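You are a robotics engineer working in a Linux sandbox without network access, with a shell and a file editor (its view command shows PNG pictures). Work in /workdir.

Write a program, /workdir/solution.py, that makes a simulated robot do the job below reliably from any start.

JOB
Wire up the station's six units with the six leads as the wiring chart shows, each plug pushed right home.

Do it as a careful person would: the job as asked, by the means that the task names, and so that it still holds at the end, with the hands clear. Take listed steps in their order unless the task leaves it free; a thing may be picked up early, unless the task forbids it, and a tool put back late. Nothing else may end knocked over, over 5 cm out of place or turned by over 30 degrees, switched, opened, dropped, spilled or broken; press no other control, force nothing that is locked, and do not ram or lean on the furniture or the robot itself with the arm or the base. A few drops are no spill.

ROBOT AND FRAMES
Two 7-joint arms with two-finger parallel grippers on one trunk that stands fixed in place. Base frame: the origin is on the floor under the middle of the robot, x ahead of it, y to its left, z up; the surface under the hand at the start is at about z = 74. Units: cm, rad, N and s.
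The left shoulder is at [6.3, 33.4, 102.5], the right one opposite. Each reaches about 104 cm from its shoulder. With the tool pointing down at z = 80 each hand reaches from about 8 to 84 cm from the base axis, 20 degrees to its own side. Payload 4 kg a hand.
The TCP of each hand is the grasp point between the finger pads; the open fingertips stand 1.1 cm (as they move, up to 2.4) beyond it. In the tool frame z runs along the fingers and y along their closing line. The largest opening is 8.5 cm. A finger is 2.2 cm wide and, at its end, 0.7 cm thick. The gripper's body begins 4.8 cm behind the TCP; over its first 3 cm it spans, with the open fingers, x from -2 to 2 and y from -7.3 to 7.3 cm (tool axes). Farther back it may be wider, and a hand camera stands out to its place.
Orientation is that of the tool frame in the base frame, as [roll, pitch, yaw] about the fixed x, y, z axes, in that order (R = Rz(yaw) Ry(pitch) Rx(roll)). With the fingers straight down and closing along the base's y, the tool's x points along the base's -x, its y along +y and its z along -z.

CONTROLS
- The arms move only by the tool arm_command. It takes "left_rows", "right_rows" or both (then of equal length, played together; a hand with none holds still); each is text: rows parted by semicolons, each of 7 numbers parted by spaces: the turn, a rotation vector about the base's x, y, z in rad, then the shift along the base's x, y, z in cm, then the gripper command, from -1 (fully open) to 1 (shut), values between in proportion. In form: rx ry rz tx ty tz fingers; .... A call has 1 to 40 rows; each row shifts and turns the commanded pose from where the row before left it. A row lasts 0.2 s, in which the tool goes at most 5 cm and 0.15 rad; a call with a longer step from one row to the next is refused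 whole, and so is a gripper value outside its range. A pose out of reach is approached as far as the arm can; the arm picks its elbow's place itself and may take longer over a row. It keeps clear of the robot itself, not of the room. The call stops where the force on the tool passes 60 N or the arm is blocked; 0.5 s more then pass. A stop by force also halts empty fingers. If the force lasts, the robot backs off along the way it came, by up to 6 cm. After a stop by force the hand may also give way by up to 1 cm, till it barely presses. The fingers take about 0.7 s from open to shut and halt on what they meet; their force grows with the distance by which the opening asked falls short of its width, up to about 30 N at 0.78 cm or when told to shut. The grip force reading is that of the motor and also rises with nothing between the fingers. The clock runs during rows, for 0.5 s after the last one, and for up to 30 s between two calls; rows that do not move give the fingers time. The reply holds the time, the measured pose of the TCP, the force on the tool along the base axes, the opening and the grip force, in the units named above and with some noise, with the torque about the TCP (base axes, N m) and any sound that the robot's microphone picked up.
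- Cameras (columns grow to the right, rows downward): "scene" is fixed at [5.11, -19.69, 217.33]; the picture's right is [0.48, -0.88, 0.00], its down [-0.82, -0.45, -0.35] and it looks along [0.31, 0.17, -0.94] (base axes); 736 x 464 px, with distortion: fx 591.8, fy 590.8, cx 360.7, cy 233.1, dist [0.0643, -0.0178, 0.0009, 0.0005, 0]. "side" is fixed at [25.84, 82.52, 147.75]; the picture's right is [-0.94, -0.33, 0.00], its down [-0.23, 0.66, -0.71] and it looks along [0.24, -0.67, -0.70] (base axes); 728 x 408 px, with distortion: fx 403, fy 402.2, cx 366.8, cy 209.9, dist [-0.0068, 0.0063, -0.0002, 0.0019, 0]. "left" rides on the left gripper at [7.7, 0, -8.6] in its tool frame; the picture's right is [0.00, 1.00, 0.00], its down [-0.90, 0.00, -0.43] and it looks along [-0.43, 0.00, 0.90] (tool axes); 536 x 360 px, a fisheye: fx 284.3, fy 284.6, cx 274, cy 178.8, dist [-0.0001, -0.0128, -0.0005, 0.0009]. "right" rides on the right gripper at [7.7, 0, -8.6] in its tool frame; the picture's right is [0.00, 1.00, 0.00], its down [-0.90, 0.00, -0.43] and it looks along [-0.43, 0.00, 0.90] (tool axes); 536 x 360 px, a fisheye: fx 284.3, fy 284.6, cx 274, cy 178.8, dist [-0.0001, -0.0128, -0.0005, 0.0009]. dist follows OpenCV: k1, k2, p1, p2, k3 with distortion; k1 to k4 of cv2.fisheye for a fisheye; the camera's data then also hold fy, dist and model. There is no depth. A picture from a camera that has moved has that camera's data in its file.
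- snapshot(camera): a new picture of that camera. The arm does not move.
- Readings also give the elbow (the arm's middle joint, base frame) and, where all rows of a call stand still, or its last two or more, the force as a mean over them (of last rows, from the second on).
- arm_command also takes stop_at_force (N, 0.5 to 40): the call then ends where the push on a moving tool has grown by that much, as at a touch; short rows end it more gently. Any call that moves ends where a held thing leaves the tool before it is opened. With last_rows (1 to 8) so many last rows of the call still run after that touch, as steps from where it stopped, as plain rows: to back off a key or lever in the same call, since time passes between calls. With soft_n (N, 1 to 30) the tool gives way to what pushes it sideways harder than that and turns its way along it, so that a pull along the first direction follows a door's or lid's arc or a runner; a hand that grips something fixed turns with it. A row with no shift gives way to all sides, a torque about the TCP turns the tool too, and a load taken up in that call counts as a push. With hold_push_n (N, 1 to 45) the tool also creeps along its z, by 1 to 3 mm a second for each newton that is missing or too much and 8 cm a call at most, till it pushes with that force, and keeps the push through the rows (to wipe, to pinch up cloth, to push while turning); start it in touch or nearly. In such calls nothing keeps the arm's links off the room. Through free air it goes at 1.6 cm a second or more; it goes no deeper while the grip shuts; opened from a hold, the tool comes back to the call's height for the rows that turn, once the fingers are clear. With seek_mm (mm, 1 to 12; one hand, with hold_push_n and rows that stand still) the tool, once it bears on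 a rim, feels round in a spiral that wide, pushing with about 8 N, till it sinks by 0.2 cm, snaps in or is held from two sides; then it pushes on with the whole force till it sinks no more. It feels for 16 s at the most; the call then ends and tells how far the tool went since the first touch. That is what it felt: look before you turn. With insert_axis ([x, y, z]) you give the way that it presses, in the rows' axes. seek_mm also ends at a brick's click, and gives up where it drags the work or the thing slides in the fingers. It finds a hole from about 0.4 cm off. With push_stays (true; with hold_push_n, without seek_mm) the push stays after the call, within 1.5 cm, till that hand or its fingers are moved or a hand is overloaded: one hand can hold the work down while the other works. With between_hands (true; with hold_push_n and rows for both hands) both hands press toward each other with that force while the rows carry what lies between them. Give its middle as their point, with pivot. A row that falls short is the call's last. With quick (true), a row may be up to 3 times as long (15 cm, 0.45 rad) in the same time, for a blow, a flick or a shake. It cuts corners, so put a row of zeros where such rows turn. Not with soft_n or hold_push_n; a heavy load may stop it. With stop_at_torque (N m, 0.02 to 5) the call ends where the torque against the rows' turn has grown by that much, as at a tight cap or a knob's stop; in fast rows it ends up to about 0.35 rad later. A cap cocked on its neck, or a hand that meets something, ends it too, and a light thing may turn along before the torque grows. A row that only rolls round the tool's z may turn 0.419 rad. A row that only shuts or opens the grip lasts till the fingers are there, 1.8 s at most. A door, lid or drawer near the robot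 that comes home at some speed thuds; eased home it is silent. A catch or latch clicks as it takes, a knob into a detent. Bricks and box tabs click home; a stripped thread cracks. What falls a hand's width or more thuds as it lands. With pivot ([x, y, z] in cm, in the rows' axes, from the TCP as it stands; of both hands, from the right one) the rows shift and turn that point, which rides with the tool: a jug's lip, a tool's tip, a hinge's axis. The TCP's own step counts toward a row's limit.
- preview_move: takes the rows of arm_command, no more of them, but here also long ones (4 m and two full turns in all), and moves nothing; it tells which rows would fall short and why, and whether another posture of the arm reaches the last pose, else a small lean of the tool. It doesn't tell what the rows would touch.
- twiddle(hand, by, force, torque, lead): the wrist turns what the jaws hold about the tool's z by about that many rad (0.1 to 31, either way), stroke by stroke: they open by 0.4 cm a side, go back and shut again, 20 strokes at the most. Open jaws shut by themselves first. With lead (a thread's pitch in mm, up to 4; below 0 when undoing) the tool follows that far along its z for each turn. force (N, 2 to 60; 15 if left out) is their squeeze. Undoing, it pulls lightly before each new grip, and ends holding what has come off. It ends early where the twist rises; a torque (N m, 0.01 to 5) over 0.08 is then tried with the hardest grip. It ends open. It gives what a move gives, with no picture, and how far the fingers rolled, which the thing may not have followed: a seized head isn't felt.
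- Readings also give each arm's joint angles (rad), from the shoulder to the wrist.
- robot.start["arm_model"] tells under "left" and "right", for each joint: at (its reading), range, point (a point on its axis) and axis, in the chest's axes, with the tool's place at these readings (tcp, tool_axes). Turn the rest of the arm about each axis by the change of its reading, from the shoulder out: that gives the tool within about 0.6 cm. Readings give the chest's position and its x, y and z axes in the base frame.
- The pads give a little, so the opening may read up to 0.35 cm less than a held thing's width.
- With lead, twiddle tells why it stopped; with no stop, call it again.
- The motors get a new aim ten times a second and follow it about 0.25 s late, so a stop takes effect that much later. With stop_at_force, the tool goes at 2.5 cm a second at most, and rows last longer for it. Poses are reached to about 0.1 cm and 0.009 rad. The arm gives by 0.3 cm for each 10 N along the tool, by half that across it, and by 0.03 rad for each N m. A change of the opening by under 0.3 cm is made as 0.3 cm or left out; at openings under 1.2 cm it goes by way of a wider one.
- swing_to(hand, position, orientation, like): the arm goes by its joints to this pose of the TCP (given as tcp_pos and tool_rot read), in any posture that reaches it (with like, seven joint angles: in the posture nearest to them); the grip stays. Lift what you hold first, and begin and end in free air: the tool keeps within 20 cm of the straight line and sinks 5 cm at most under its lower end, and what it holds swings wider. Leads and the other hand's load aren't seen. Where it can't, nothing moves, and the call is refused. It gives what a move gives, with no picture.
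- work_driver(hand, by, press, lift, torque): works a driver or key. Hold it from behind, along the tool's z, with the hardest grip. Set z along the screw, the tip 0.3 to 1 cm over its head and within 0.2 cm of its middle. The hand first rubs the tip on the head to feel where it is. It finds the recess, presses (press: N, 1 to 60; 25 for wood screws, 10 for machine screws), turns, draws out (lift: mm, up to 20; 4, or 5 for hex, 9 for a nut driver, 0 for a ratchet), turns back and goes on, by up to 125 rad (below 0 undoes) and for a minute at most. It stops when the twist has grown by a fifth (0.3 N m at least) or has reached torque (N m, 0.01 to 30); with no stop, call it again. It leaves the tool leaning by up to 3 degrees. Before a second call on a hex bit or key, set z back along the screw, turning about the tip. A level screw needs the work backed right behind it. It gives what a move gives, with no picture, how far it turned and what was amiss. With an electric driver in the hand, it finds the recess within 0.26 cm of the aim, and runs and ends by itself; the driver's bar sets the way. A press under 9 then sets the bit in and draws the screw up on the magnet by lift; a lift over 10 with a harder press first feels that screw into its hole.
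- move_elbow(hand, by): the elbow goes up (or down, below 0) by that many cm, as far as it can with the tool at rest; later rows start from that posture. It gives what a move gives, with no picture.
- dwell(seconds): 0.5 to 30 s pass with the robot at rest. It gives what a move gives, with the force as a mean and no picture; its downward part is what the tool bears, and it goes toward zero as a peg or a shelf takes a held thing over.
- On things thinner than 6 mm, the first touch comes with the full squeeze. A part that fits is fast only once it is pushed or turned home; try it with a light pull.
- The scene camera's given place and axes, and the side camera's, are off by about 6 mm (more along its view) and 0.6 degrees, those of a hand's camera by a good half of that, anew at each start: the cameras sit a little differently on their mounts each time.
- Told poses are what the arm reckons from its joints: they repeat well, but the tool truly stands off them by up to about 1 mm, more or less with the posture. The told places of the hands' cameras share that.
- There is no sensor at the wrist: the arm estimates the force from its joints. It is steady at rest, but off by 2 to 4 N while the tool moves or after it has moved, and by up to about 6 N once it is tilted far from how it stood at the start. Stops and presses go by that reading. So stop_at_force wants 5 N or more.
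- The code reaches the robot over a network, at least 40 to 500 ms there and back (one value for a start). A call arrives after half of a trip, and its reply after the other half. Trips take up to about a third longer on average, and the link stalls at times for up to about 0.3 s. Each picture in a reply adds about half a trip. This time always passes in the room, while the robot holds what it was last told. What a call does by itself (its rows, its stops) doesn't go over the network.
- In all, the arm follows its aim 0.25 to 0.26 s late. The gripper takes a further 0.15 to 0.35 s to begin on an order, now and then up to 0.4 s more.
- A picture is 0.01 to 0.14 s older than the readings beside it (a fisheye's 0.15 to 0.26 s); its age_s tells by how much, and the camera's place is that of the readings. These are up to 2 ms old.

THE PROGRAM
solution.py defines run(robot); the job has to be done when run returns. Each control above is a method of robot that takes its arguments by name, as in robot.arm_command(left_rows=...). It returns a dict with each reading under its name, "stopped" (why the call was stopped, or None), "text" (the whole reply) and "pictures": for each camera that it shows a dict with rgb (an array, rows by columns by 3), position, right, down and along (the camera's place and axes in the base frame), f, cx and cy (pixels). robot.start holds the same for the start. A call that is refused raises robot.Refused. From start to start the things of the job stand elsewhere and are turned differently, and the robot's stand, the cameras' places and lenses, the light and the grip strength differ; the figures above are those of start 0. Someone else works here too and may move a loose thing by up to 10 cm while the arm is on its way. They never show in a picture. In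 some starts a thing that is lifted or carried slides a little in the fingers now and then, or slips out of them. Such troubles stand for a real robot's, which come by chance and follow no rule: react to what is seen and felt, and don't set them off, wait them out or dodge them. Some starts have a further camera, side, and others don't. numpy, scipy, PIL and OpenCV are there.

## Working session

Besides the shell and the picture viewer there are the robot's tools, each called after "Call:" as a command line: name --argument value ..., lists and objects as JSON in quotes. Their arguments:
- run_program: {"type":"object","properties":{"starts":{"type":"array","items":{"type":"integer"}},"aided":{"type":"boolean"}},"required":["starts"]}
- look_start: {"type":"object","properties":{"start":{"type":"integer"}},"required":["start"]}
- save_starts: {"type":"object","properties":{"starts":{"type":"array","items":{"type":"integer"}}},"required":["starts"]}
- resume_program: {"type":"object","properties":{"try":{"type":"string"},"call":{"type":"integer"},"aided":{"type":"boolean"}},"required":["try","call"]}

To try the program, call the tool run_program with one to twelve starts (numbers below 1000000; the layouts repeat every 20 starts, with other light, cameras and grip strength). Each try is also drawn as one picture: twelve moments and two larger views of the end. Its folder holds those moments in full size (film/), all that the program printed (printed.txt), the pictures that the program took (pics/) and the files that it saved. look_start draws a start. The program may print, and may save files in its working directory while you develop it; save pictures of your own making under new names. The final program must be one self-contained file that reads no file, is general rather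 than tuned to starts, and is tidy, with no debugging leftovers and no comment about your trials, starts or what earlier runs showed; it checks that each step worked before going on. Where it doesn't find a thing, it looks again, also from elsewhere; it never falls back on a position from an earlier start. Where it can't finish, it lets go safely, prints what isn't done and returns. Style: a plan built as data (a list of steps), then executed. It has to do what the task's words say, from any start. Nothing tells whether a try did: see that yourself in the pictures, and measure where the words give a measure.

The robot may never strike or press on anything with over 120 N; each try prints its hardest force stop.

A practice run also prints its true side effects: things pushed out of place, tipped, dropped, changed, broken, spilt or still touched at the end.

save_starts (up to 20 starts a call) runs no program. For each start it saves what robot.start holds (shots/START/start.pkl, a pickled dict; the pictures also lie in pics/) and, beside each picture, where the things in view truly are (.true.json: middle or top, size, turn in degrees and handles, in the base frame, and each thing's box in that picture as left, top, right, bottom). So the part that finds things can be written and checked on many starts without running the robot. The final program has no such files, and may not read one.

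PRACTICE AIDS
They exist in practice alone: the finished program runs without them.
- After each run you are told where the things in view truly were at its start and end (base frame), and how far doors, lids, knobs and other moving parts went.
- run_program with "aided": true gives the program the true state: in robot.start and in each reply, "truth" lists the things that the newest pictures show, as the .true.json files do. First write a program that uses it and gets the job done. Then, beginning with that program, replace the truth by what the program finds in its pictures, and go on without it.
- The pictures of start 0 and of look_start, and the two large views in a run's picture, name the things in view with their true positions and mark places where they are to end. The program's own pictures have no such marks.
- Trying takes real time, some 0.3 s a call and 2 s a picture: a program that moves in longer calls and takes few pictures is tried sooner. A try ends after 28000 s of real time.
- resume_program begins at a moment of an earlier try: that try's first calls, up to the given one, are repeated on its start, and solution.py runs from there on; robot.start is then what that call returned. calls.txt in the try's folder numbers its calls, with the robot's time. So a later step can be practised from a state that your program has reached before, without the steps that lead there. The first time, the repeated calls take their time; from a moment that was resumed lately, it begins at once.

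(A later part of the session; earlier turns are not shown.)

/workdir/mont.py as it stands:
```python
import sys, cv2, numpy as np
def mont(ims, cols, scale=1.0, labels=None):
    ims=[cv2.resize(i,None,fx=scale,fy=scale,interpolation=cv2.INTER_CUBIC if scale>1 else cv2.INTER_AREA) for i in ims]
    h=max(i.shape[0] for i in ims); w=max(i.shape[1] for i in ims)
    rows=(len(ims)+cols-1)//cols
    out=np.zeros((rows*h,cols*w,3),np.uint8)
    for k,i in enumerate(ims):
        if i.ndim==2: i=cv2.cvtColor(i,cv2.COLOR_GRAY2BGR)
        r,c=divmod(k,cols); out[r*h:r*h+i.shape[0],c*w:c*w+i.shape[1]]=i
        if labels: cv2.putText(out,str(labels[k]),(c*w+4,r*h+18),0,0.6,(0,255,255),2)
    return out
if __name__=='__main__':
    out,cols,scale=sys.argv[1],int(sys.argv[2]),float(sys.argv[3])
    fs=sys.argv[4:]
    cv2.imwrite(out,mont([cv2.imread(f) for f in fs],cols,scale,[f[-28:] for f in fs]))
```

```bash
cd /workdir && wc -l src/* && cat src/g_job.py
```

```text
  100 src/a_head.py
   67 src/b_view.py
  115 src/c_station.py
  139 src/d_arms.py
  275 src/e_plugs.py
  159 src/f_grasps.py
  666 src/g_job.py
   26 src/z_dev.py
 1547 total
# ---------------------------------------------------------------- the work

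CARRY_HEIGHT = 8.0  # a held plug is lifted this far, clear of the plugs that are already in
PUSH = 28  # N, to seat a plug
HOME_GAP = 0.1  # a plug that is seen to stand out farther than this is pressed again
SURE = 0.72  # how well a plug's silhouette has to fit, to be surely no piece of cord
TRIES = 20  # for one lead
ROLL = 1.15  # a plug that is rolled this far comes to lie on its next face
READY_PLACES = [(46, 33, 34), (46, 20, 34), (46, 45, 34), (38, 33, 34), (46, 33, 42), (52, 28, 38)]
# Views of the sockets: the point looked at (y from the middle of a hand's half of the row), distance, yaw, tilt.
SOCKET_VIEWS = [(0.5, 27, 0.0, 0.2), (12.5, 21, 0.0, 0.4), (4.5, 24, -0.6, 0.4), (-9.5, 24, 0.6, 0.4),
                (-17.5, 21, 0.0, 0.4)]
# Views of the table: the camera's distance before the row, and from the row's middle.
TABLE_VIEWS = [(22, 24), (20, 36), (24, 14), (27, 30), (16, 19)]

# What a plug is moved for. socket: None if it is only in the way; other: the lead's other loose plug; pictures: of the
# table; stretch: whether the cord is to be stretched out; roll: the angle to roll the plug by; snag: a point that the
# whole lead is to be drawn past.
Errand = namedtuple("Errand", "socket other pictures stretch roll snag", defaults=(False, 0.0, None))


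def remedy(history):
    """What to do with a plug after these outcomes of the tries so far, and which way to roll it.

    A bunched-up cord twists and tips its plug over; stretched out, it mostly turns the plug back. If not, the plug
    is rolled, either way in turn: the cord's twist may undo one of them.
    """
    if history[-1:] == ["tipped"]:
        return "stretch", (-1, 0, 1)[history.count("tipped") % 3]
    if history[-2:] == ["refused", "refused"]:
        return "stretch", 0
    return "tow" if history[-2:] == ["missed", "missed"] else "put in", 0


class Wiring:
    """The steps of the job, and what is known about the station as it goes on."""

    def __init__(self, robot):
        self.robot, self.arms = robot, Arms(robot)
        self.station, self.seated = None, set()
        self.dice = np.random.default_rng(0)

    def free_sockets(self, colour):
        """The lead's sockets that still lack their plug, from left to right."""
        return sorted(set(CHART[colour]) - self.seated, key=lambda name: -self.station.sockets[name][1])

    def anchor(self, colour):
        """Where the cord of a lead that is plugged in at one end comes down to the table, or None."""
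        for name in self.seated.intersection(CHART[colour]):
            return self.station.sockets[name] - 10 * self.station.axes[:, 0]
        return None

    def finished(self):
        return [colour for colour in CHART if not self.free_sockets(colour)]

    def among_loops(self, points):
        return any(self.station.under_loop(colour, points, 1.0).any() for colour in self.finished())

    # ------------------------------------------------------------ moving and looking

    def go(self, **poses):
        """Opens the hands and moves the named ones to their poses. A hand that is not named gets out of the way."""
        rows = {}
        for hand in HANDS:
            self.arms.opening[hand] = FULL_OPENING
            pose = poses.get(hand, (np.array([40.0, 52.0 * SIDE[hand], TABLE_Z + 30]), tool_axes(0, 0)))
            rows[hand] = self.arms.rows(hand, [pose]) + [np.zeros(6)]
        if self.arms.send(rows):
            raise Setback("a hand was stopped on its way")

    def get_ready(self):
        """Brings both arms into the working posture. The robot does not find a way to every place."""
        for hand in HANDS:
            for x, y, z in READY_PLACES * 2:
                if not self.arms.in_posture(hand):
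                    with contextlib.suppress(self.robot.Refused):
                        self.arms.swing(hand, np.array([x, y * SIDE[hand], TABLE_Z + z]))
            if not self.arms.in_posture(hand):
                raise Setback("the %s arm does not get into its working posture" % hand)

    def obstacles(self, but=()):
        """The units and the plugs that are in, as boxes in the station's frame."""
        places = [self.station.to_own(self.station.sockets[name]) for name in self.seated if name not in but]
        return np.array([*unit_boxes(), *[(place - (4.6, 0.9, 0.8), place + (0, 0.9, 0.8)) for place in places]])

    def look(self, hand, but=(), gloss=False):
        place, axes = self.arms.pose(hand)
        solids = [self.station.to_base(corners(*box)) for box in self.obstacles(but)]
        solids += [place + corners(*box) @ axes.T for box in hand_boxes(self.arms.width(hand))[:-2]]
        return Layers(self.arms.look(hand), self.station, solids, gloss)

    def view_from(self, hand, target, offset, tilt):
        """The hand's pose for a look at the target from about that offset, as near to it as the arm reaches."""
        poses = [camera_pose(target + self.station.axes @ (offset - back * X), self.station.yaw, tilt + back / 24)
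                 for back in (0, 2, -2, 4, -4, 6, 8, 10)]
        return max(poses, key=lambda pose: min(self.arms.reach_to_spare(hand, pose), 1.0))

    def best_hand(self, poses):
        """The hand that has the most reach to spare at these poses."""
        return max(HANDS, key=lambda hand: min(self.arms.reach_to_spare(hand, pose) for pose in poses))

    def gap(self, pose, opening):
        """How far the hand would be from the units and the plugs that are in."""
        points = pose[0] + hand_points(round(opening, 1)) @ pose[1].T
        return gap_to_boxes(self.station.to_own(points), self.obstacles())

    def look_at_table(self, number):
        before, aside = TABLE_VIEWS[number % len(TABLE_VIEWS)]
        poses = {hand: camera_pose(self.station.to_base([-before, aside * SIDE[hand], 36]), self.station.yaw, -0.05)
                 for hand in HANDS}
        self.go(**poses)
        if not all(map(self.arms.in_posture, HANDS)):
            self.get_ready()
            self.go(**poses)
        TAG[0] = 'survey'  # DEV
        return [self.look(hand) for hand in HANDS]

    # ------------------------------------------------------------ getting to know the station

    def find_station(self):
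        views = [View(self.robot.start["pictures"][hand]) for hand in HANDS]
        for x, y in ((40, 22), (50, 30), (34, 12)):
            self.station, fit = find_station(views)
            log('station', self.station.origin.round(2), round(fit, 2))  # DEV
            if fit > 0.4:
                return
            self.go(**{hand: (np.array([x, y * SIDE[hand], TABLE_Z + 34]), tool_axes(0, 0)) for hand in HANDS})
            views = [self.arms.look(hand) for hand in HANDS]
        raise Setback("the row of units is not in sight")

    def feel_table(self):
        """Touches a bare spot of the table with each hand, to learn its height."""
        pictures, heights = self.look_at_table(0), []
        for hand in HANDS:
            anywhere = Plug(COLOURS[0], self.station.to_base([20, 24 * SIDE[hand], 0]), 0.0, 0.0, 0.0, 0.0)
            spots = grid(self.station.to_base([0, 24 * SIDE[hand], 0]), *self.station.axes.T[:2],
                         np.arange(-22.0, -7), np.arange(-20.0, 21)).reshape(-1, 3)
            room = Clutter(pictures, self.station, anywhere, stereo=False).room("any", spots)
            poses = [(spot + fingertip(1.5) * Z, tool_axes(self.station.yaw, 0)) for spot in spots]
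            spare = np.array([self.arms.reach_to_spare(hand, pose) for pose in poses])
            pose = poses[np.argmax(np.minimum(room, 3.5) + 0.15 * np.minimum(spare, 15))]
            self.go(**{hand: raised(pose, 14)})
            self.arms.opening[hand] = 1.5
            self.arms.move(hand, raised(pose, 5), step=2.0)
            if self.arms.creep(hand, raised(pose, -3), step=0.3):
                heights.append(self.arms.pose(hand)[0][2] - fingertip(1.5))
            self.arms.move(hand, raised(pose, 14))
        log('table', heights)  # DEV
        if not heights:
            raise Setback("no table under the hands")
        table = np.mean([height for height in heights if height < min(heights) + 0.25])
        self.station = Station(*self.station.origin[:2], self.station.yaw, table)

    def measure_sockets(self):
        views = {hand: [] for hand in HANDS}
        for shift in (0.0, 4.0, -4.0):
            for y, distance, yaw, tilt in SOCKET_VIEWS:
                yaw += self.station.yaw
                sight = distance * tool_axes(yaw, tilt) @ (-0.31, 0, 0.95)
                self.go(**{hand: camera_pose(self.station.to_base([0, 21.5 * SIDE[hand] + y + shift, SOCKET_HEIGHT])
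                                             - sight, yaw, tilt) for hand in HANDS})
                TAG[0] = 'cal'  # DEV
                for hand in HANDS:
                    views[hand].append(self.arms.look(hand))
            self.station, self.arms.mount, seen = calibrate(self.station, views)
            log('sockets', self.station.origin.round(2), round(self.station.yaw, 4), len(seen))  # DEV
            pickle.dump((self.station.origin, self.station.yaw, self.station.sockets), open('station.pk', 'wb'))  # DEV
            if len(seen) >= len(SOCKETS) - 1:
                return
        if len(seen) < len(SOCKETS) / 2:
            raise Setback("the sockets are not where the units' model has them")

    # ------------------------------------------------------------ finding a plug and a grasp

    def loose_plugs(self, colour, pictures, view):
        """The lead's loose plugs from left to right, and the newest pictures. Looks further if some do not show."""
        count, found = len(self.free_sockets(colour)), []
        for more in range(len(TABLE_VIEWS)):
            pictures = self.look_at_table(view + more) if more else pictures
            found += [((plug.score > SURE) + plug.score - np.linalg.norm(plug.place - layers.view.place) / 100, plug)
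                      for layers in pictures for plug in find_plugs(layers, self.station, colour)]
            plugs = []
            for _, plug in sorted(found, key=lambda pair: -pair[0]):
                if len(plugs) < count and all(np.linalg.norm(plug.place - other.place) > 3.5 for other in plugs):
                    plugs.append(plug)
            if sum(plug.score > SURE for plug in plugs) == count:
                break
        log('##', colour, [(self.station.to_own(p.place)[:2].round(1).tolist(), round(float(p.yaw), 2), round(float(p.score), 2)) for p in plugs])  # DEV
        plugs = [plug for plug in plugs if plug.score > SURE] or plugs or [self.far_end(colour, pictures)]
        return sorted(plugs, key=lambda plug: -plug.place[1]), pictures

    def far_end(self, colour, pictures):
        """A stand-in for a plug that does not show: the point of the lead that is farthest from its sockets."""
        root = self.anchor(colour)
        root = self.station.sockets[CHART[colour][0]] if root is None else root
        clutter = Clutter(pictures, self.station, Plug(colour, root, 0.0, 0.0, 0.0, 0.0), stereo=False)
        pieces, count = ndimage.label(ndimage.binary_dilation(clutter.own, iterations=8))
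        if not count:
            raise Setback("the %s lead is not in sight" % colour)
        cells = clutter.spots[clutter.own & (pieces == np.bincount(pieces[clutter.own]).argmax())]
        end = cells[np.linalg.norm(cells - root, axis=1).argmax()]
        return Plug(colour, end + KINDS[colour].height / 2 * Z, math.atan2(*(end - root)[1::-1]), 0.0, 0.0, 0.0)

    def inspect(self, hand, plug):
        """Looks at a plug from two sides. Returns its pose and what lies round it."""
        self.go(**{hand: self.view_from(hand, plug.place, np.array([-1.0, 0.0, 24.0]), -0.15)})
        TAG[0] = 'over'  # DEV
        pictures = [self.look(hand)]
        if plug.score:
            plug, doubtful = fit_plug(plug, pictures, margins=(1.2, 0.5)), plug.score < SURE
            if plug.score < 0.5 and not doubtful:
                raise Setback("the plug is not where it was")
        sides = [self.view_from(hand, plug.place, np.array([-9.0, 9.0 * side, 22.0]), 0.0) for side in (1, -1)]
        self.go(**{hand: max(sides, key=lambda pose: self.arms.reach_to_spare(hand, pose))})
        TAG[0] = 'aside'  # DEV
        pictures.append(self.look(hand))
        if plug.score:
            flat = fit_either_way(plug, pictures, margins=(0.5,))
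            propped = fit_plug(flat, pictures, (0, 1, 2, 3, 4), margins=(0.5,))
            plug = propped if propped.score > flat.score + 0.06 else flat
            log('  fit %.2f %.2f' % (flat.score, propped.score), truth_of(plug))  # DEV
        pickle.dump((tuple(plug), self.seated), open('plug%03d.pk' % (_N[0] - 1), 'wb'))  # DEV
        return plug, Clutter(pictures, self.station, plug, stereo=True)

    def at_socket(self, grasp, socket, out=0.0, up=0.0):
        """The hand's pose that has the plug in line with the socket, that far out of it and above it."""
        place = self.station.sockets[socket] - (grasp.plug.kind.length / 2 + out) * self.station.axes[:, 0]
        return grasp.carrying(place + up * Z, self.station.axes)

    def body_grasp(self, plug, socket, hands, clutter=None):
        """The best grasp by the plug's body with which one of the hands can put it in, or None."""
        for grasp in body_grasps(plug, self.station.origin[2]) if abs(plug.yaw) < 3.0 else []:
            home = self.at_socket(grasp, socket)
            poses = (grasp.pose, raised(grasp.pose, CARRY_HEIGHT), home, self.at_socket(grasp, socket, 6, 4))
            for hand in hands:
                if (min(self.arms.reach_to_spare(hand, pose) for pose in poses) > 0
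                        and (clutter is None or body_is_free(grasp, clutter))
                        and self.gap(grasp.pose, grasp.opening) > 0.4 and self.gap(home, plug.kind.width + 1) > 0.1):
                    return grasp._replace(hand=hand)
        return None

    def draw_out(self, grasp):
        """The hand's pose once it has drawn the plug out from under what lies on it, and away from the row.

        The fingers only go up where they would come too near the units, or hook the loop of a finished lead.
        """
        shift = -3.5 * ahead(grasp.plug.yaw) @ self.station.axes
        x = self.station.to_own(grasp.plug.place)[0]
        shift[0] = max(min(shift[0], -9 - x), min(-27 - x, 0), -12)
        path = np.linspace(grasp.pose[0], grasp.pose[0] + self.station.axes @ shift, 7)
        tight = min(self.gap((place, grasp.pose[1]), grasp.opening) for place in path[3::3]) < 0.4
        return path[0 if tight or self.among_loops(path) else -1] + 1.6 * Z, grasp.pose[1]

    def can_take(self, grasp):
        """Whether the hand can get to this grasp, clear of the units, and draw the plug out."""
< truncated lines 266-407 >
..., (arms.pose(hand)[0] - self.at_socket(grasp, socket)[0]).round(2))  # DEV
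            if arms.heard("snap"):
                return "snapped"
            shove(3.5, PUSH)
            log('  push', 'snap' in arms.sounds, (arms.pose(hand)[0] - self.at_socket(grasp, socket)[0]).round(2))  # DEV
            if arms.heard("snap"):
                return "snapped"
            TAG[0] = 'nosnap'; arms.look(hand)  # DEV
            holds = shove(-2.0, TOUCH)
            if arms.width(hand) < 0.5:
                raise Setback("the plug slipped out of the fingers")
            if holds:
                log('  holds')  # DEV
                shove(3.5, PUSH)
                return "snapped" if arms.heard("snap") else "stuck"
        return None

    def put_in(self, grasp, errand):
        """Takes a plug by its body and seats it. A plug that does not go in is laid down again."""
        hand, kind, socket = grasp.hand, grasp.plug.kind, errand.socket
        width = self.take(grasp)
        on_its_side = kind.height - 0.13 < width < (kind.width + kind.height) / 2
        on_an_edge = kind.width + 0.22 < width < math.hypot(kind.width, kind.height) + 0.1
        if not kind.round and (on_its_side or on_an_edge):
            raise Setback("the plug does not lie flat", "tipped")
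        if not kind.width - 0.13 < width < kind.width + (0.13 if kind.round else 0.23):
            raise Setback("the fingers hold something else than the plug's body")
        lifted = raised(grasp.pose, CARRY_HEIGHT)
        clear = lifted[0] - max(self.station.to_own(grasp.plug.place)[0] + 8, 0) * self.station.axes[:, 0], lifted[1]
        self.carry(hand, lifted, clear, self.at_socket(grasp, socket, 6, 4), self.at_socket(grasp, socket, 4))
        TAG[0] = 'held'; self.arms.look(hand)  # DEV
        outcome = self.push_home(grasp, socket)
        if not outcome:
            self.carry(hand, self.at_socket(grasp, socket, 6), step=0.5)
            self.lay_down(grasp, errand)
            raise Setback("the plug does not go in", "refused")
        self.seated.add(socket)
        self.release(hand, kind.width + 1.0)
        self.check(grasp.plug.colour, socket, doubt=outcome == "stuck")

    # ------------------------------------------------------------ checking a plug

    def plug_in_socket(self, colour, socket):
        """Looks down on a socket. Returns the hand that looked, and the plug in the socket or None."""
        kind, station = KINDS[colour], self.station
        home = Plug(colour, station.sockets[socket] - kind.length / 2 * station.axes[:, 0], station.yaw, 0.0, 0.0, 0.0)
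        for offset in ((-3.5, 0.0, 21.0), (-3.0, 3.5, 22.0), (-3.0, -3.5, 22.0)):
            choices = [(hand, camera_pose(home.place + station.axes @ offset, station.yaw + yaw, 0.0))
                       for yaw in (0.0, 0.7, -0.7, 1.4, -1.4) for hand in HANDS]
            hand, pose = max(choices, key=lambda choice: min(self.arms.reach_to_spare(*choice), 1.0)
                             + 0.01 * self.arms.reach_to_spare(choice[0], choices[0][1]))
            self.go(**{hand: pose})
            TAG[0] = 'seated'  # DEV
            plug = fit_plug(home, [self.look(hand, but=[socket], gloss=colour == "black")])
            log('  seated', socket, '%.2f' % plug.score, (plug.place - home.place).round(2), truth_of(home))  # DEV
            if plug.score > 0.55 and np.linalg.norm(plug.place - home.place) < 1.0 and abs(plug.yaw - home.yaw) < 0.3:
                return hand, plug
        return hand, None

    def check(self, colour, socket, doubt=False):
        """Makes sure that the plug is right home; if not, or in doubt, straightens it and presses it again.

        Returns whether it was home at once.
        """
        for presses, pitch in enumerate((0.0, 0.05, -0.05)):
            hand, plug = self.plug_in_socket(colour, socket)
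            if plug is None:
                self.seated.discard(socket)
                return False
            out = (self.station.sockets[socket] - plug.place) @ self.station.axes[:, 0] - plug.kind.length / 2
            if out < HOME_GAP and (presses or not doubt):
                return presses == 0
            plug = plug._replace(place=plug.place - 2 * pitch * Z, pitch=pitch)
            grasp = body_grasps(plug, plug.place[2] - plug.kind.height / 2 - 0.2)[0]._replace(hand=hand)
            self.take(grasp)
            self.arms.move(hand, self.at_socket(grasp, socket, out), spin=0.04)
            self.arms.move(hand, self.at_socket(grasp, socket, -3.3), step=0.25, stop_at_force=PUSH + 4 * presses)
            log('  pressed', 'snap' in self.arms.sounds)  # DEV
            self.release(hand, grasp.opening)
            if not self.arms.heard("snap") and out < 2 * HOME_GAP:
                return presses == 0
        return False

    def take_stock(self):
        """After the sound of a plug coming out, finds which one it was."""
        if self.arms.heard("pop"):
            mark('POP')  # DEV
            for colour, sockets in CHART.items():
                for socket in self.seated.intersection(sockets):
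                    self.check(colour, socket)

    # ------------------------------------------------------------ the steps

    def attempt(self, action, *arguments):
        """Tries an action. Returns its outcome, or the setback that it met, with the hands free again."""
        if self.arms.reply['t'] > 2200: raise TimeUp()  # DEV
        try:
            self.take_stock()
            return action(*arguments)
        except (Setback, self.robot.Refused, ValueError, IndexError, cv2.error) as error:
            log('  SETBACK', repr(error), '' if isinstance(error, Setback) else traceback.format_exc()); mark('!(%s)' % str(error)[-22:])  # DEV
            self.let_go()
            return error if isinstance(error, Setback) else Setback(str(error))

    def persist(self, action, colour, times):
        """Repeats an action until it finds nothing left to do. It is told how many setbacks it has met."""
        setbacks = 0
        for _ in range(times):
            outcome = self.attempt(action, colour, setbacks)
            if outcome is True:
                return
            setbacks += isinstance(outcome, Setback)

    def snags(self, plugs, pictures):
        """The points where a loose lead lies on or under the loop of a finished one."""
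        snags = np.zeros((0, 3))
        for loop in self.finished():
            lying = leads_within(pictures, self.station, loop)
            own = lying[plugs[0].colour]
            own = own[cdist(own, [plug.place for plug in plugs]).max(1) < CORD_LENGTH + 4]
            touching = own[cdist(own, lying[loop]).min(1, initial=9.0) < 0.7]
            log('    snag', loop, '%.1f %.1f' % (length_of(own), length_of(touching)))  # DEV
            if length_of(own) > 4 and length_of(touching) > 0.6:
                snags = np.concatenate([snags, touching])
        return snags

    def draw_from_loops(self, colour, number):
        """Pulls a loose lead by one end out of the loops that it may be threaded through. Returns if it lay free."""
        plugs, pictures = self.loose_plugs(colour, self.look_at_table(number), number)
        snags = self.snags(plugs, pictures)
        if not len(snags):
            return True
        middle = np.mean([self.station.sockets[name] for name in CHART[colour]], 0)
        plugs.sort(key=lambda plug: np.linalg.norm(plug.place - middle)
                   - 10 * min(cdist(snags, [plug.place]).min(), 6))
        plug = plugs[number // 2 % len(plugs)]
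        snag = snags[cdist(snags, [plug.place]).argmin()]
        y = self.station.to_own(snag)[1] + math.copysign(CORD_LENGTH + 5, plug.place[1] - snag[1])
        hand = self.best_hand([(place + height * Z, tool_axes(0, 0)) for height in (2, 12)
                               for place in (plug.place, self.station.to_base([-22, y, 0]))])
        self.tow(self.cord_grasp(hand, *self.inspect(hand, plug), 0.7 * number),
                 Errand(None, None, pictures, snag=snag))
        mark(colour[0] + '<')  # DEV
        return False

    def move_one_aside(self, colour, number):
        """Moves one end of a loose lead away from where this lead will hang. Returns whether none lay there."""
        pictures = self.look_at_table(number)
        others = [other for other, points in leads_within(pictures, self.station, colour).items()
                  if other != colour and self.anchor(other) is None and length_of(points) > 4]
        log('#### room for', colour, others)  # DEV
        if not others:
            return True
        plugs, pictures = self.loose_plugs(others[number % len(others)], pictures, number)
        plugs.sort(key=lambda plug: -self.station.to_own(plug.place)[0])
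        hand = self.best_hand([(plugs[0].place + 2 * Z, tool_axes(0, 0)), (plugs[0].place + 14 * Z, tool_axes(0, 0))])
        grasp = self.cord_grasp(hand, *self.inspect(hand, plugs[0]), 0.7 * number)
        self.tow(grasp, Errand(None, plugs[1] if len(plugs) > 1 else None, pictures))
        mark(grasp.plug.colour[0] + '>')  # DEV
        return False

    def untangle(self, colour):
        """Frees this lead from the finished ones, so that it does not tug at them when it is lifted."""
        if self.finished():
            self.persist(self.draw_from_loops, colour, 4)

    def make_room(self, colour):
        """Clears the table where this lead will hang, so that no other lead is caught under it."""
        self.persist(self.move_one_aside, colour, 6)

    def choose_plug(self, plugs, misses):
        """Which of a lead's loose plugs comes next, and its socket."""
        free = self.free_sockets(plugs[0].colour)
        if len(plugs) < len(free):
            free = [min(free, key=lambda name: np.linalg.norm(self.station.sockets[name] - plugs[0].place))]
        pairs = list(zip(plugs, free))
        # The end that has to go outward comes first: it draws the other end along.
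        if sum(plug.place[1] - self.station.sockets[name][1] for plug, name in pairs) > 0:
            pairs.reverse()
        pairs.sort(key=lambda pair: self.body_grasp(*pair, HANDS) is None)
        return pairs[misses // 2 % len(pairs)]

    def advance(self, colour, history):
        """Does the next thing for a lead: puts a plug in, or first moves it. Returns which it did."""
        misses, (what, way) = history.count("missed"), remedy(history)
        plugs, pictures = self.loose_plugs(colour, self.look_at_table(misses), misses)
        plug, socket = self.choose_plug(plugs, misses)
        other = next((other for other in plugs if other is not plug), None)
        errand = Errand(socket, other, pictures, what == "stretch")
        poses = [(plug.place + 2 * Z, tool_axes(plug.yaw, 0.1)), (plug.place + 14 * Z, tool_axes(0, 0))]
        if self.body_grasp(plug, socket, HANDS):
            poses.append((self.station.sockets[socket] + 2 * Z, tool_axes(self.station.yaw, 0.15)))
        hand = self.best_hand(poses)
        plug, clutter = self.inspect(hand, plug)
        if what == "put in" and plug.score > 0.55:
            grasp = self.body_grasp(plug, socket, [hand], clutter)
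            if grasp and self.arms.can_follow(hand, raised(grasp.pose, 12), grasp.pose):
                log('  body', hand, socket, 'cost %.2f lean %.1f open %.1f' % (grasp.cost, grasp.plug.roll, grasp.opening))  # DEV
                self.put_in(grasp, errand)
                mark(colour[0] + '+')  # DEV
                return "in" if socket in self.seated else "refused"
        grasp = sleeve_grasp(plug, -0.25 * way, self.station.origin[2])._replace(hand=hand)
        log('  sleeve', way, crowding(grasp, clutter))  # DEV
        if errand.stretch and not plug.kind.round and crowding(grasp, clutter) < 4 and self.can_take(grasp):
            self.tow(grasp, errand._replace(roll=ROLL * way))
            mark(colour[0] + '@%d' % way)  # DEV
            return "moved"
        self.tow(self.cord_grasp(hand, plug, clutter, 0.5 * len(history)), errand)
        mark(colour[0] + '~@'[errand.stretch])  # DEV
        return "moved"

    def connect(self, colour):
        """Puts both plugs of a lead in."""
        history, trouble = [], Setback("the plugs cannot be brought to their sockets")
        for _ in range(TRIES):
            if not self.free_sockets(colour):
                return
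            outcome = self.attempt(self.advance, colour, history)
            if isinstance(outcome, Setback):
                outcome, trouble = outcome.sort, outcome
            history = [] if outcome == "in" else history + [outcome]
        if self.free_sockets(colour):
            raise trouble

    def check_all(self):
        """Looks at every plug and mends what is amiss, until one round finds all of them home."""
        for _ in range(4):
            self.arms.heard("pop")
            doubtful = [colour for colour, sockets in CHART.items() for socket in sockets
                        if socket in self.seated and self.attempt(self.check, colour, socket) is not True]
            amiss = [colour for colour in CHART if colour in doubtful or self.free_sockets(colour)]
            if not amiss:
                return
            mark('amiss %s' % amiss)  # DEV
            for colour in amiss:
                self.attempt(self.connect, colour)
        raise Setback("not seen to be right home: " + ", ".join(amiss))


Step = namedtuple("Step", "title action arguments vital")


def make_plan():
    plan = [Step("get the arms ready", Wiring.get_ready, (), True),
            Step("find the station", Wiring.find_station, (), True),
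            Step("feel the table's height", Wiring.feel_table, (), True),
            Step("measure the sockets", Wiring.measure_sockets, (), True)]
    for colour in ("yellow", "white", "green", "orange", "black", "red"):
        plan += [Step("untangle the %s lead" % colour, Wiring.untangle, (colour,), False),
                 Step("make room for the %s lead" % colour, Wiring.make_room, (colour,), False),
                 Step("connect the %s lead" % colour, Wiring.connect, (colour,), False)]
    return plan + [Step("check every plug", Wiring.check_all, (), False),
                   Step("take the hands away", Wiring.go, (), False)]


def run(robot):
    wiring = Wiring(robot)
    for step in make_plan():
        try:
            step.action(wiring, *step.arguments)
        except TimeUp: print('TIME UP'); wiring.go(); break  # DEV
        except (Setback, robot.Refused) as error:
            print("Could not %s: %s." % (step.title, error))
            wiring.let_go()
            if step.vital:
                break
    missing = ["%s in %s %s" % (colour, *name) for colour, names in CHART.items() for name in names
               if name not in wiring.seated]
    print("Not plugged in: " + ", ".join(missing) if missing else "All twelve plugs are in.")
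    print('t', wiring.arms.reply['t'])  # DEV
```

```bash
cd /workdir; cat t24.py; cat sol.py
```

```text
exec(open('sol.py').read())
import sys,re
ORDER=("yellow", "white", "green", "orange", "black", "red")
log=lambda *a:None
for d in sorted(sum([glob.glob('runs/%s*'%r) for r in sys.argv[1:]],[])):
    w=wiring_of(d); pics=[]; first={}; out=[]
    for l in open(d+'/trace.txt'):
        if 'picture' in l: pics.append(l.split()[1])
        m=re.match(r'#### room for (\w+)',l)
        if m: first.setdefault(m[1],pics[-2:])
    for c in ORDER[1:]:
        w.seated={n for k in ORDER[:ORDER.index(c)] for n in CHART[k]}
        Ls=[layers_of(w,d+'/'+f) for f in first[c]]
        w.look_at_table=lambda n: Ls
        try: plugs,_=w.loose_plugs(c,Ls,0)
        except Setback: out.append(c+'?'); continue
        s=w.snags(plugs,Ls)
        if len(s): out.append('%s %.1f (p%s)'%(c,length_of(s),first[c][0][1:4]))
    print(d[5:],' '.join(out),flush=True)
import glob
__name__='sol'
for _f in sorted(glob.glob('/workdir/src/*.py')): exec(compile(open(_f).read(),_f,'exec'))
def load(f, mount=None):
    p=pickle.load(open(f,'rb')); v=View(p, p['mount'] if mount is None else mount); v.p=p; return v
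np.set_printoptions(precision=3,suppress=True,linewidth=200)
from mont import mont
class FakeRobot:
    start=pickle.load(open('/workdir/shots/0/start.pkl','rb'))
    class Refused(Exception): pass
    def preview_move(self,**k): return {'text':''}
def wiring_of(d):
    w=Wiring(FakeRobot()); o,y,s=pickle.load(open(d+'/station.pk','rb')); w.station=Station(o[0],o[1],y,o[2]); w.station.sockets=s; return w
def layers_of(w,f,but=()):
    v=load(f); p=v.p
    solids=[w.station.to_base(corners(*b)) for b in w.obstacles(but)]+[p['tcp']+corners(*b)@p['tool'].T for b in hand_boxes(p['width'])[:-2]]
    return Layers(v,w.station,solids)
PAL=np.array([(90,90,90),(200,170,130),(0,230,255),(255,255,255),(0,0,230),(0,160,0),(0,130,255),(0,0,0)],np.uint8)
def label_img(L): return PAL[L.labels.astype(int)+2][::-1,::-1].copy()
def clutter_img(C,grasps=()):
    im=np.full(C.own.shape+(3,),220,np.uint8); im[C.distance['foreign']==0]=(90,90,90); im[C.distance['thick']==0]=(40,40,40); im[C.own]=(0,0,255)
    for g in grasps:
        for z,c in zip(finger_zones(g),((255,0,0),)):
            k=((C.station.to_own(z.reshape(-1,3))-C.corner)[:,:2]/C.STEP).round().astype(int); im[k[:,0],k[:,1]]=c
    return im[::-1,::-1].copy()
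```

```bash
cd /workdir && sed -n 262,412p src/g_job.py
```

```text
    def cord_grasp(self, hand, plug, clutter, chance):
        """The best grasp by the cord near the plug; chance varies the choice."""
        roots = [self.station.sockets[name] for name in CHART[plug.colour] if name in self.seated]
        spots = [spot for spot in clutter.cord_spots(18) if all(np.linalg.norm(spot[0] - root) > 12 for root in roots)]
        grasps = [grasp._replace(hand=hand, cost=grasp.cost + chance * self.dice.random()
                                 + crowding(grasp, clutter) * (2 if self.among_loops(grasp.pose[0]) else 1))
                  for grasp in cord_grasps(plug, spots, self.station.origin[2])]
        for grasp in sorted(grasps, key=lambda grasp: grasp.cost):
            if self.can_take(grasp):
                log('  cord', hand, 'cost %.2f open %.1f' % (grasp.cost, grasp.opening), self.station.to_own(grasp.pose[0]).round(1), 'yaw %.2f' % yaw_of(grasp.pose[1]))  # DEV
                return grasp
        raise Setback("no way to take hold of the lead")

    def leash(self, plug, errand):
        """The point that a plug's cord runs to, and the least and the most distance at which to lay the plug down."""
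        anchor = self.anchor(plug.colour)
        if errand.snag is not None:
            return errand.snag, CORD_LENGTH + 10, CORD_LENGTH + 15
        if anchor is not None:
            return (anchor, CORD_LENGTH - 1, CORD_LENGTH) if errand.stretch else (anchor, 20.0, 25.0)
        anchor = errand.other.place if errand.other else plug.place - 30 * ahead(plug.yaw)
        least = CORD_LENGTH + 6 if errand.stretch else max(np.linalg.norm(plug.place - anchor) - 1.5, 24.0)
        return anchor, least, least + 5

    def spots_for(self, grasp, errand):
        """Spots to lay the plug down at, its heading at each, and what each costs.

        The plug is to have room round it, and its cord is to be neither taut nor bunched up.
        """
        plug, station = grasp.plug, self.station
        anchor, least, most = self.leash(plug, errand)
        _, y, z = station.to_own(plug.place)
        spots = grid(station.to_base([0, 0, z]), *station.axes.T[:2], np.arange(-25.0, -8.5),
                     np.arange(max(y - 30, -56), min(y + 30, 56))).reshape(-1, 3)
        away, held = (spots - anchor)[:, :2], yaw_of(grasp.pose[1])
        bearing = math.atan2(*(plug.place - anchor)[1::-1])
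        twists = wrap(np.arctan2(away[:, 1], away[:, 0]) - bearing) + errand.stretch * wrap(bearing - plug.yaw)
        yaws = plug.yaw + np.clip(twists, -2.4 - held, 2.4 - held)
        lines = spots + np.arange(-4.0, 3.5)[:, None, None] * np.stack([np.cos(yaws), np.sin(yaws), 0 * yaws], 1)
        room = np.minimum(Clutter(errand.pictures, station, plug, stereo=False).room("foreign", lines), 3.5)
        span = np.linalg.norm(away, axis=1)
        costs = (0.03 * np.linalg.norm(spots - plug.place, axis=1) + 0.3 * np.maximum(least - span, 0)
                 + 0.6 * np.maximum(span - most, 0) + 1.5 * np.maximum(abs(wrap(yaws)) - 2.0, 0)
                 - room.min(0) - 0.3 * room.mean(0) + 0.3 * self.dice.random(len(spots)))
        if errand.stretch:
            costs += 2.0 * (abs(plug.yaw + twists - yaws) + abs(span - np.clip(span, least, most)))
        elif errand.socket:
            costs += 0.06 * np.maximum(np.linalg.norm(spots - station.sockets[errand.socket], axis=1) - 15, 0)
        else:
            costs += 1.5 * np.maximum(station.to_own(spots)[:, 0] + 20, 0)
        return spots, yaws, costs

    def clear_spot(self, grasp, errand):
        """The hand's pose that lays the plug down at the best spot within its reach, if need be turned aside."""
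        plug, swerves, refused = grasp.plug, np.array([0.0, 0.6, -0.6, 1.2, -1.2]), []
        spots, yaws, costs = self.spots_for(grasp, errand)
        for choice in np.argsort(costs[:, None] + 5 * abs(swerves), axis=None):
            spot, swerve = spots[choice // len(swerves)], swerves[choice % len(swerves)]
            if any(swerve == angle and np.linalg.norm(spot - place) < 3 for place, angle in refused):
                continue
            heading = turn(Z, yaws[choice // len(swerves)] + swerve - plug.yaw)
            pose = grasp.carrying(spot + 0.5 * abs(errand.roll) * Z, heading @ plug.axes @ turn(X, errand.roll))
            if self.arms.reach_to_spare(grasp.hand, pose) > 2 and self.gap(pose, grasp.opening) > 1.0:
                if self.arms.can_follow(grasp.hand, raised(pose, CARRY_HEIGHT), pose):
                    log('  spot', self.station.to_own(pose[0]).round(1), 'yaw %.2f span %.1f swerve %.1f refused %d' % (yaw_of(pose[1]), np.linalg.norm((spot - self.leash(plug, errand)[0])[:2]), swerve, len(refused)))  # DEV
                    return pose
                refused.append((spot, swerve))
        raise Setback("no room to lay the plug down")

    # ------------------------------------------------------------ handling a plug

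    def take(self, grasp):
        """Comes down on a grasp and shuts the fingers. Returns the width of what they hold."""
        arms, hand = self.arms, grasp.hand
        arms.opening[hand] = grasp.opening
        arms.move(hand, raised(grasp.pose, 12))
        arms.reach(hand, raised(grasp.pose, 5))
        arms.creep(hand, grasp.pose)
        log('  down', (arms.pose(hand)[0] - grasp.pose[0]).round(2))  # DEV
        if arms.pose(hand)[0][2] > grasp.pose[0][2] + 0.3:
            raise Setback("the fingers came down on something")
        arms.grip(hand, 0)
        TAG[0] = 'shut'; arms.look(hand); log('  width', arms.width(hand))  # DEV
        if arms.width(hand) < 0.05:
            raise Setback("the fingers shut on nothing")
        return arms.width(hand)

    def carry(self, hand, *poses, step=1.0):
        if self.arms.creep(hand, *poses, step=step) or self.arms.width(hand) < 0.05:
            raise Setback("the lead caught or slipped")

    def release(self, hand, opening):
        self.arms.grip(hand, opening)
        place, axes = self.arms.aim[hand]
        self.arms.move(hand, (place - 3 * axes[:, 2], axes), step=1.0)
        self.arms.move(hand, (np.array([*self.arms.aim[hand][0][:2], self.station.origin[2] + 16]), axes))

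    def let_go(self):
        """Sets down whatever a hand holds, and raises the hand."""
        for hand in HANDS:
            (place, axes), shut = self.arms.aim[hand], self.arms.opening[hand] == 0
            if shut and self.arms.width(hand) > 0.05 and place[2] > self.station.origin[2] + 3.2:
                self.arms.creep(hand, (np.array([*place[:2], self.station.origin[2] + 2.9]), axes))
            if shut or place[2] < TABLE_Z + 13:
                self.release(hand, self.arms.width(hand) + 1.0 if shut else self.arms.opening[hand])

    def lay_down(self, grasp, errand):
        """Carries what the hand holds to a clear spot, and lets go of it there."""
        hand, pose = grasp.hand, self.clear_spot(grasp, errand)
        place, axes = self.arms.aim[hand]
        self.carry(hand, (np.array([*place[:2], pose[0][2] + CARRY_HEIGHT]), axes), raised(pose, CARRY_HEIGHT))
        TAG[0] = 'tow'; self.arms.look(hand)  # DEV
        self.arms.creep(hand, raised(pose, 0.2))
        self.release(hand, grasp.opening)

    def tow(self, grasp, errand):
        """Takes a lead by its cord, and moves the plug to a clear spot."""
        self.take(grasp)
        self.carry(grasp.hand, raised(grasp.pose, 1.6), self.draw_out(grasp), step=0.5)
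        self.lay_down(grasp, errand)

    def push_home(self, grasp, socket):
        """Feels the held plug into the socket and pushes. Returns "snapped", "stuck" (it only holds) or None."""
        arms, hand, kind, inward = self.arms, grasp.hand, grasp.plug.kind, self.station.axes[:, 0]
        before = self.at_socket(grasp, socket, kind.nose[0] + 0.4)
        nose = self.station.sockets[socket] - 0.4 * inward - before[0]

        def shove(distance, force):
            place, axes = arms.aim[hand]
            return arms.move(hand, (place + distance * inward, axes), step=0.25, stop_at_force=force)

        arms.heard("snap")
        for width in (5, 9):
            arms.reach(hand, before, step=1.0)
            arms.rest(hand, 2, hold_push_n=PUSH, seek_mm=width, insert_axis=inward.tolist(), pivot=nose.tolist())
            log('  seek', 'snap' in arms.sounds, (arms.pose(hand)[0] - self.at_socket(grasp, socket)[0]).round(2))  # DEV
            if arms.heard("snap"):
                return "snapped"
            shove(3.5, PUSH)
            log('  push', 'snap' in arms.sounds, (arms.pose(hand)[0] - self.at_socket(grasp, socket)[0]).round(2))  # DEV
            if arms.heard("snap"):
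                return "snapped"
            TAG[0] = 'nosnap'; arms.look(hand)  # DEV
            holds = shove(-2.0, TOUCH)
            if arms.width(hand) < 0.5:
                raise Setback("the plug slipped out of the fingers")
            if holds:
                log('  holds')  # DEV
                shove(3.5, PUSH)
                return "snapped" if arms.heard("snap") else "stuck"
        return None
```

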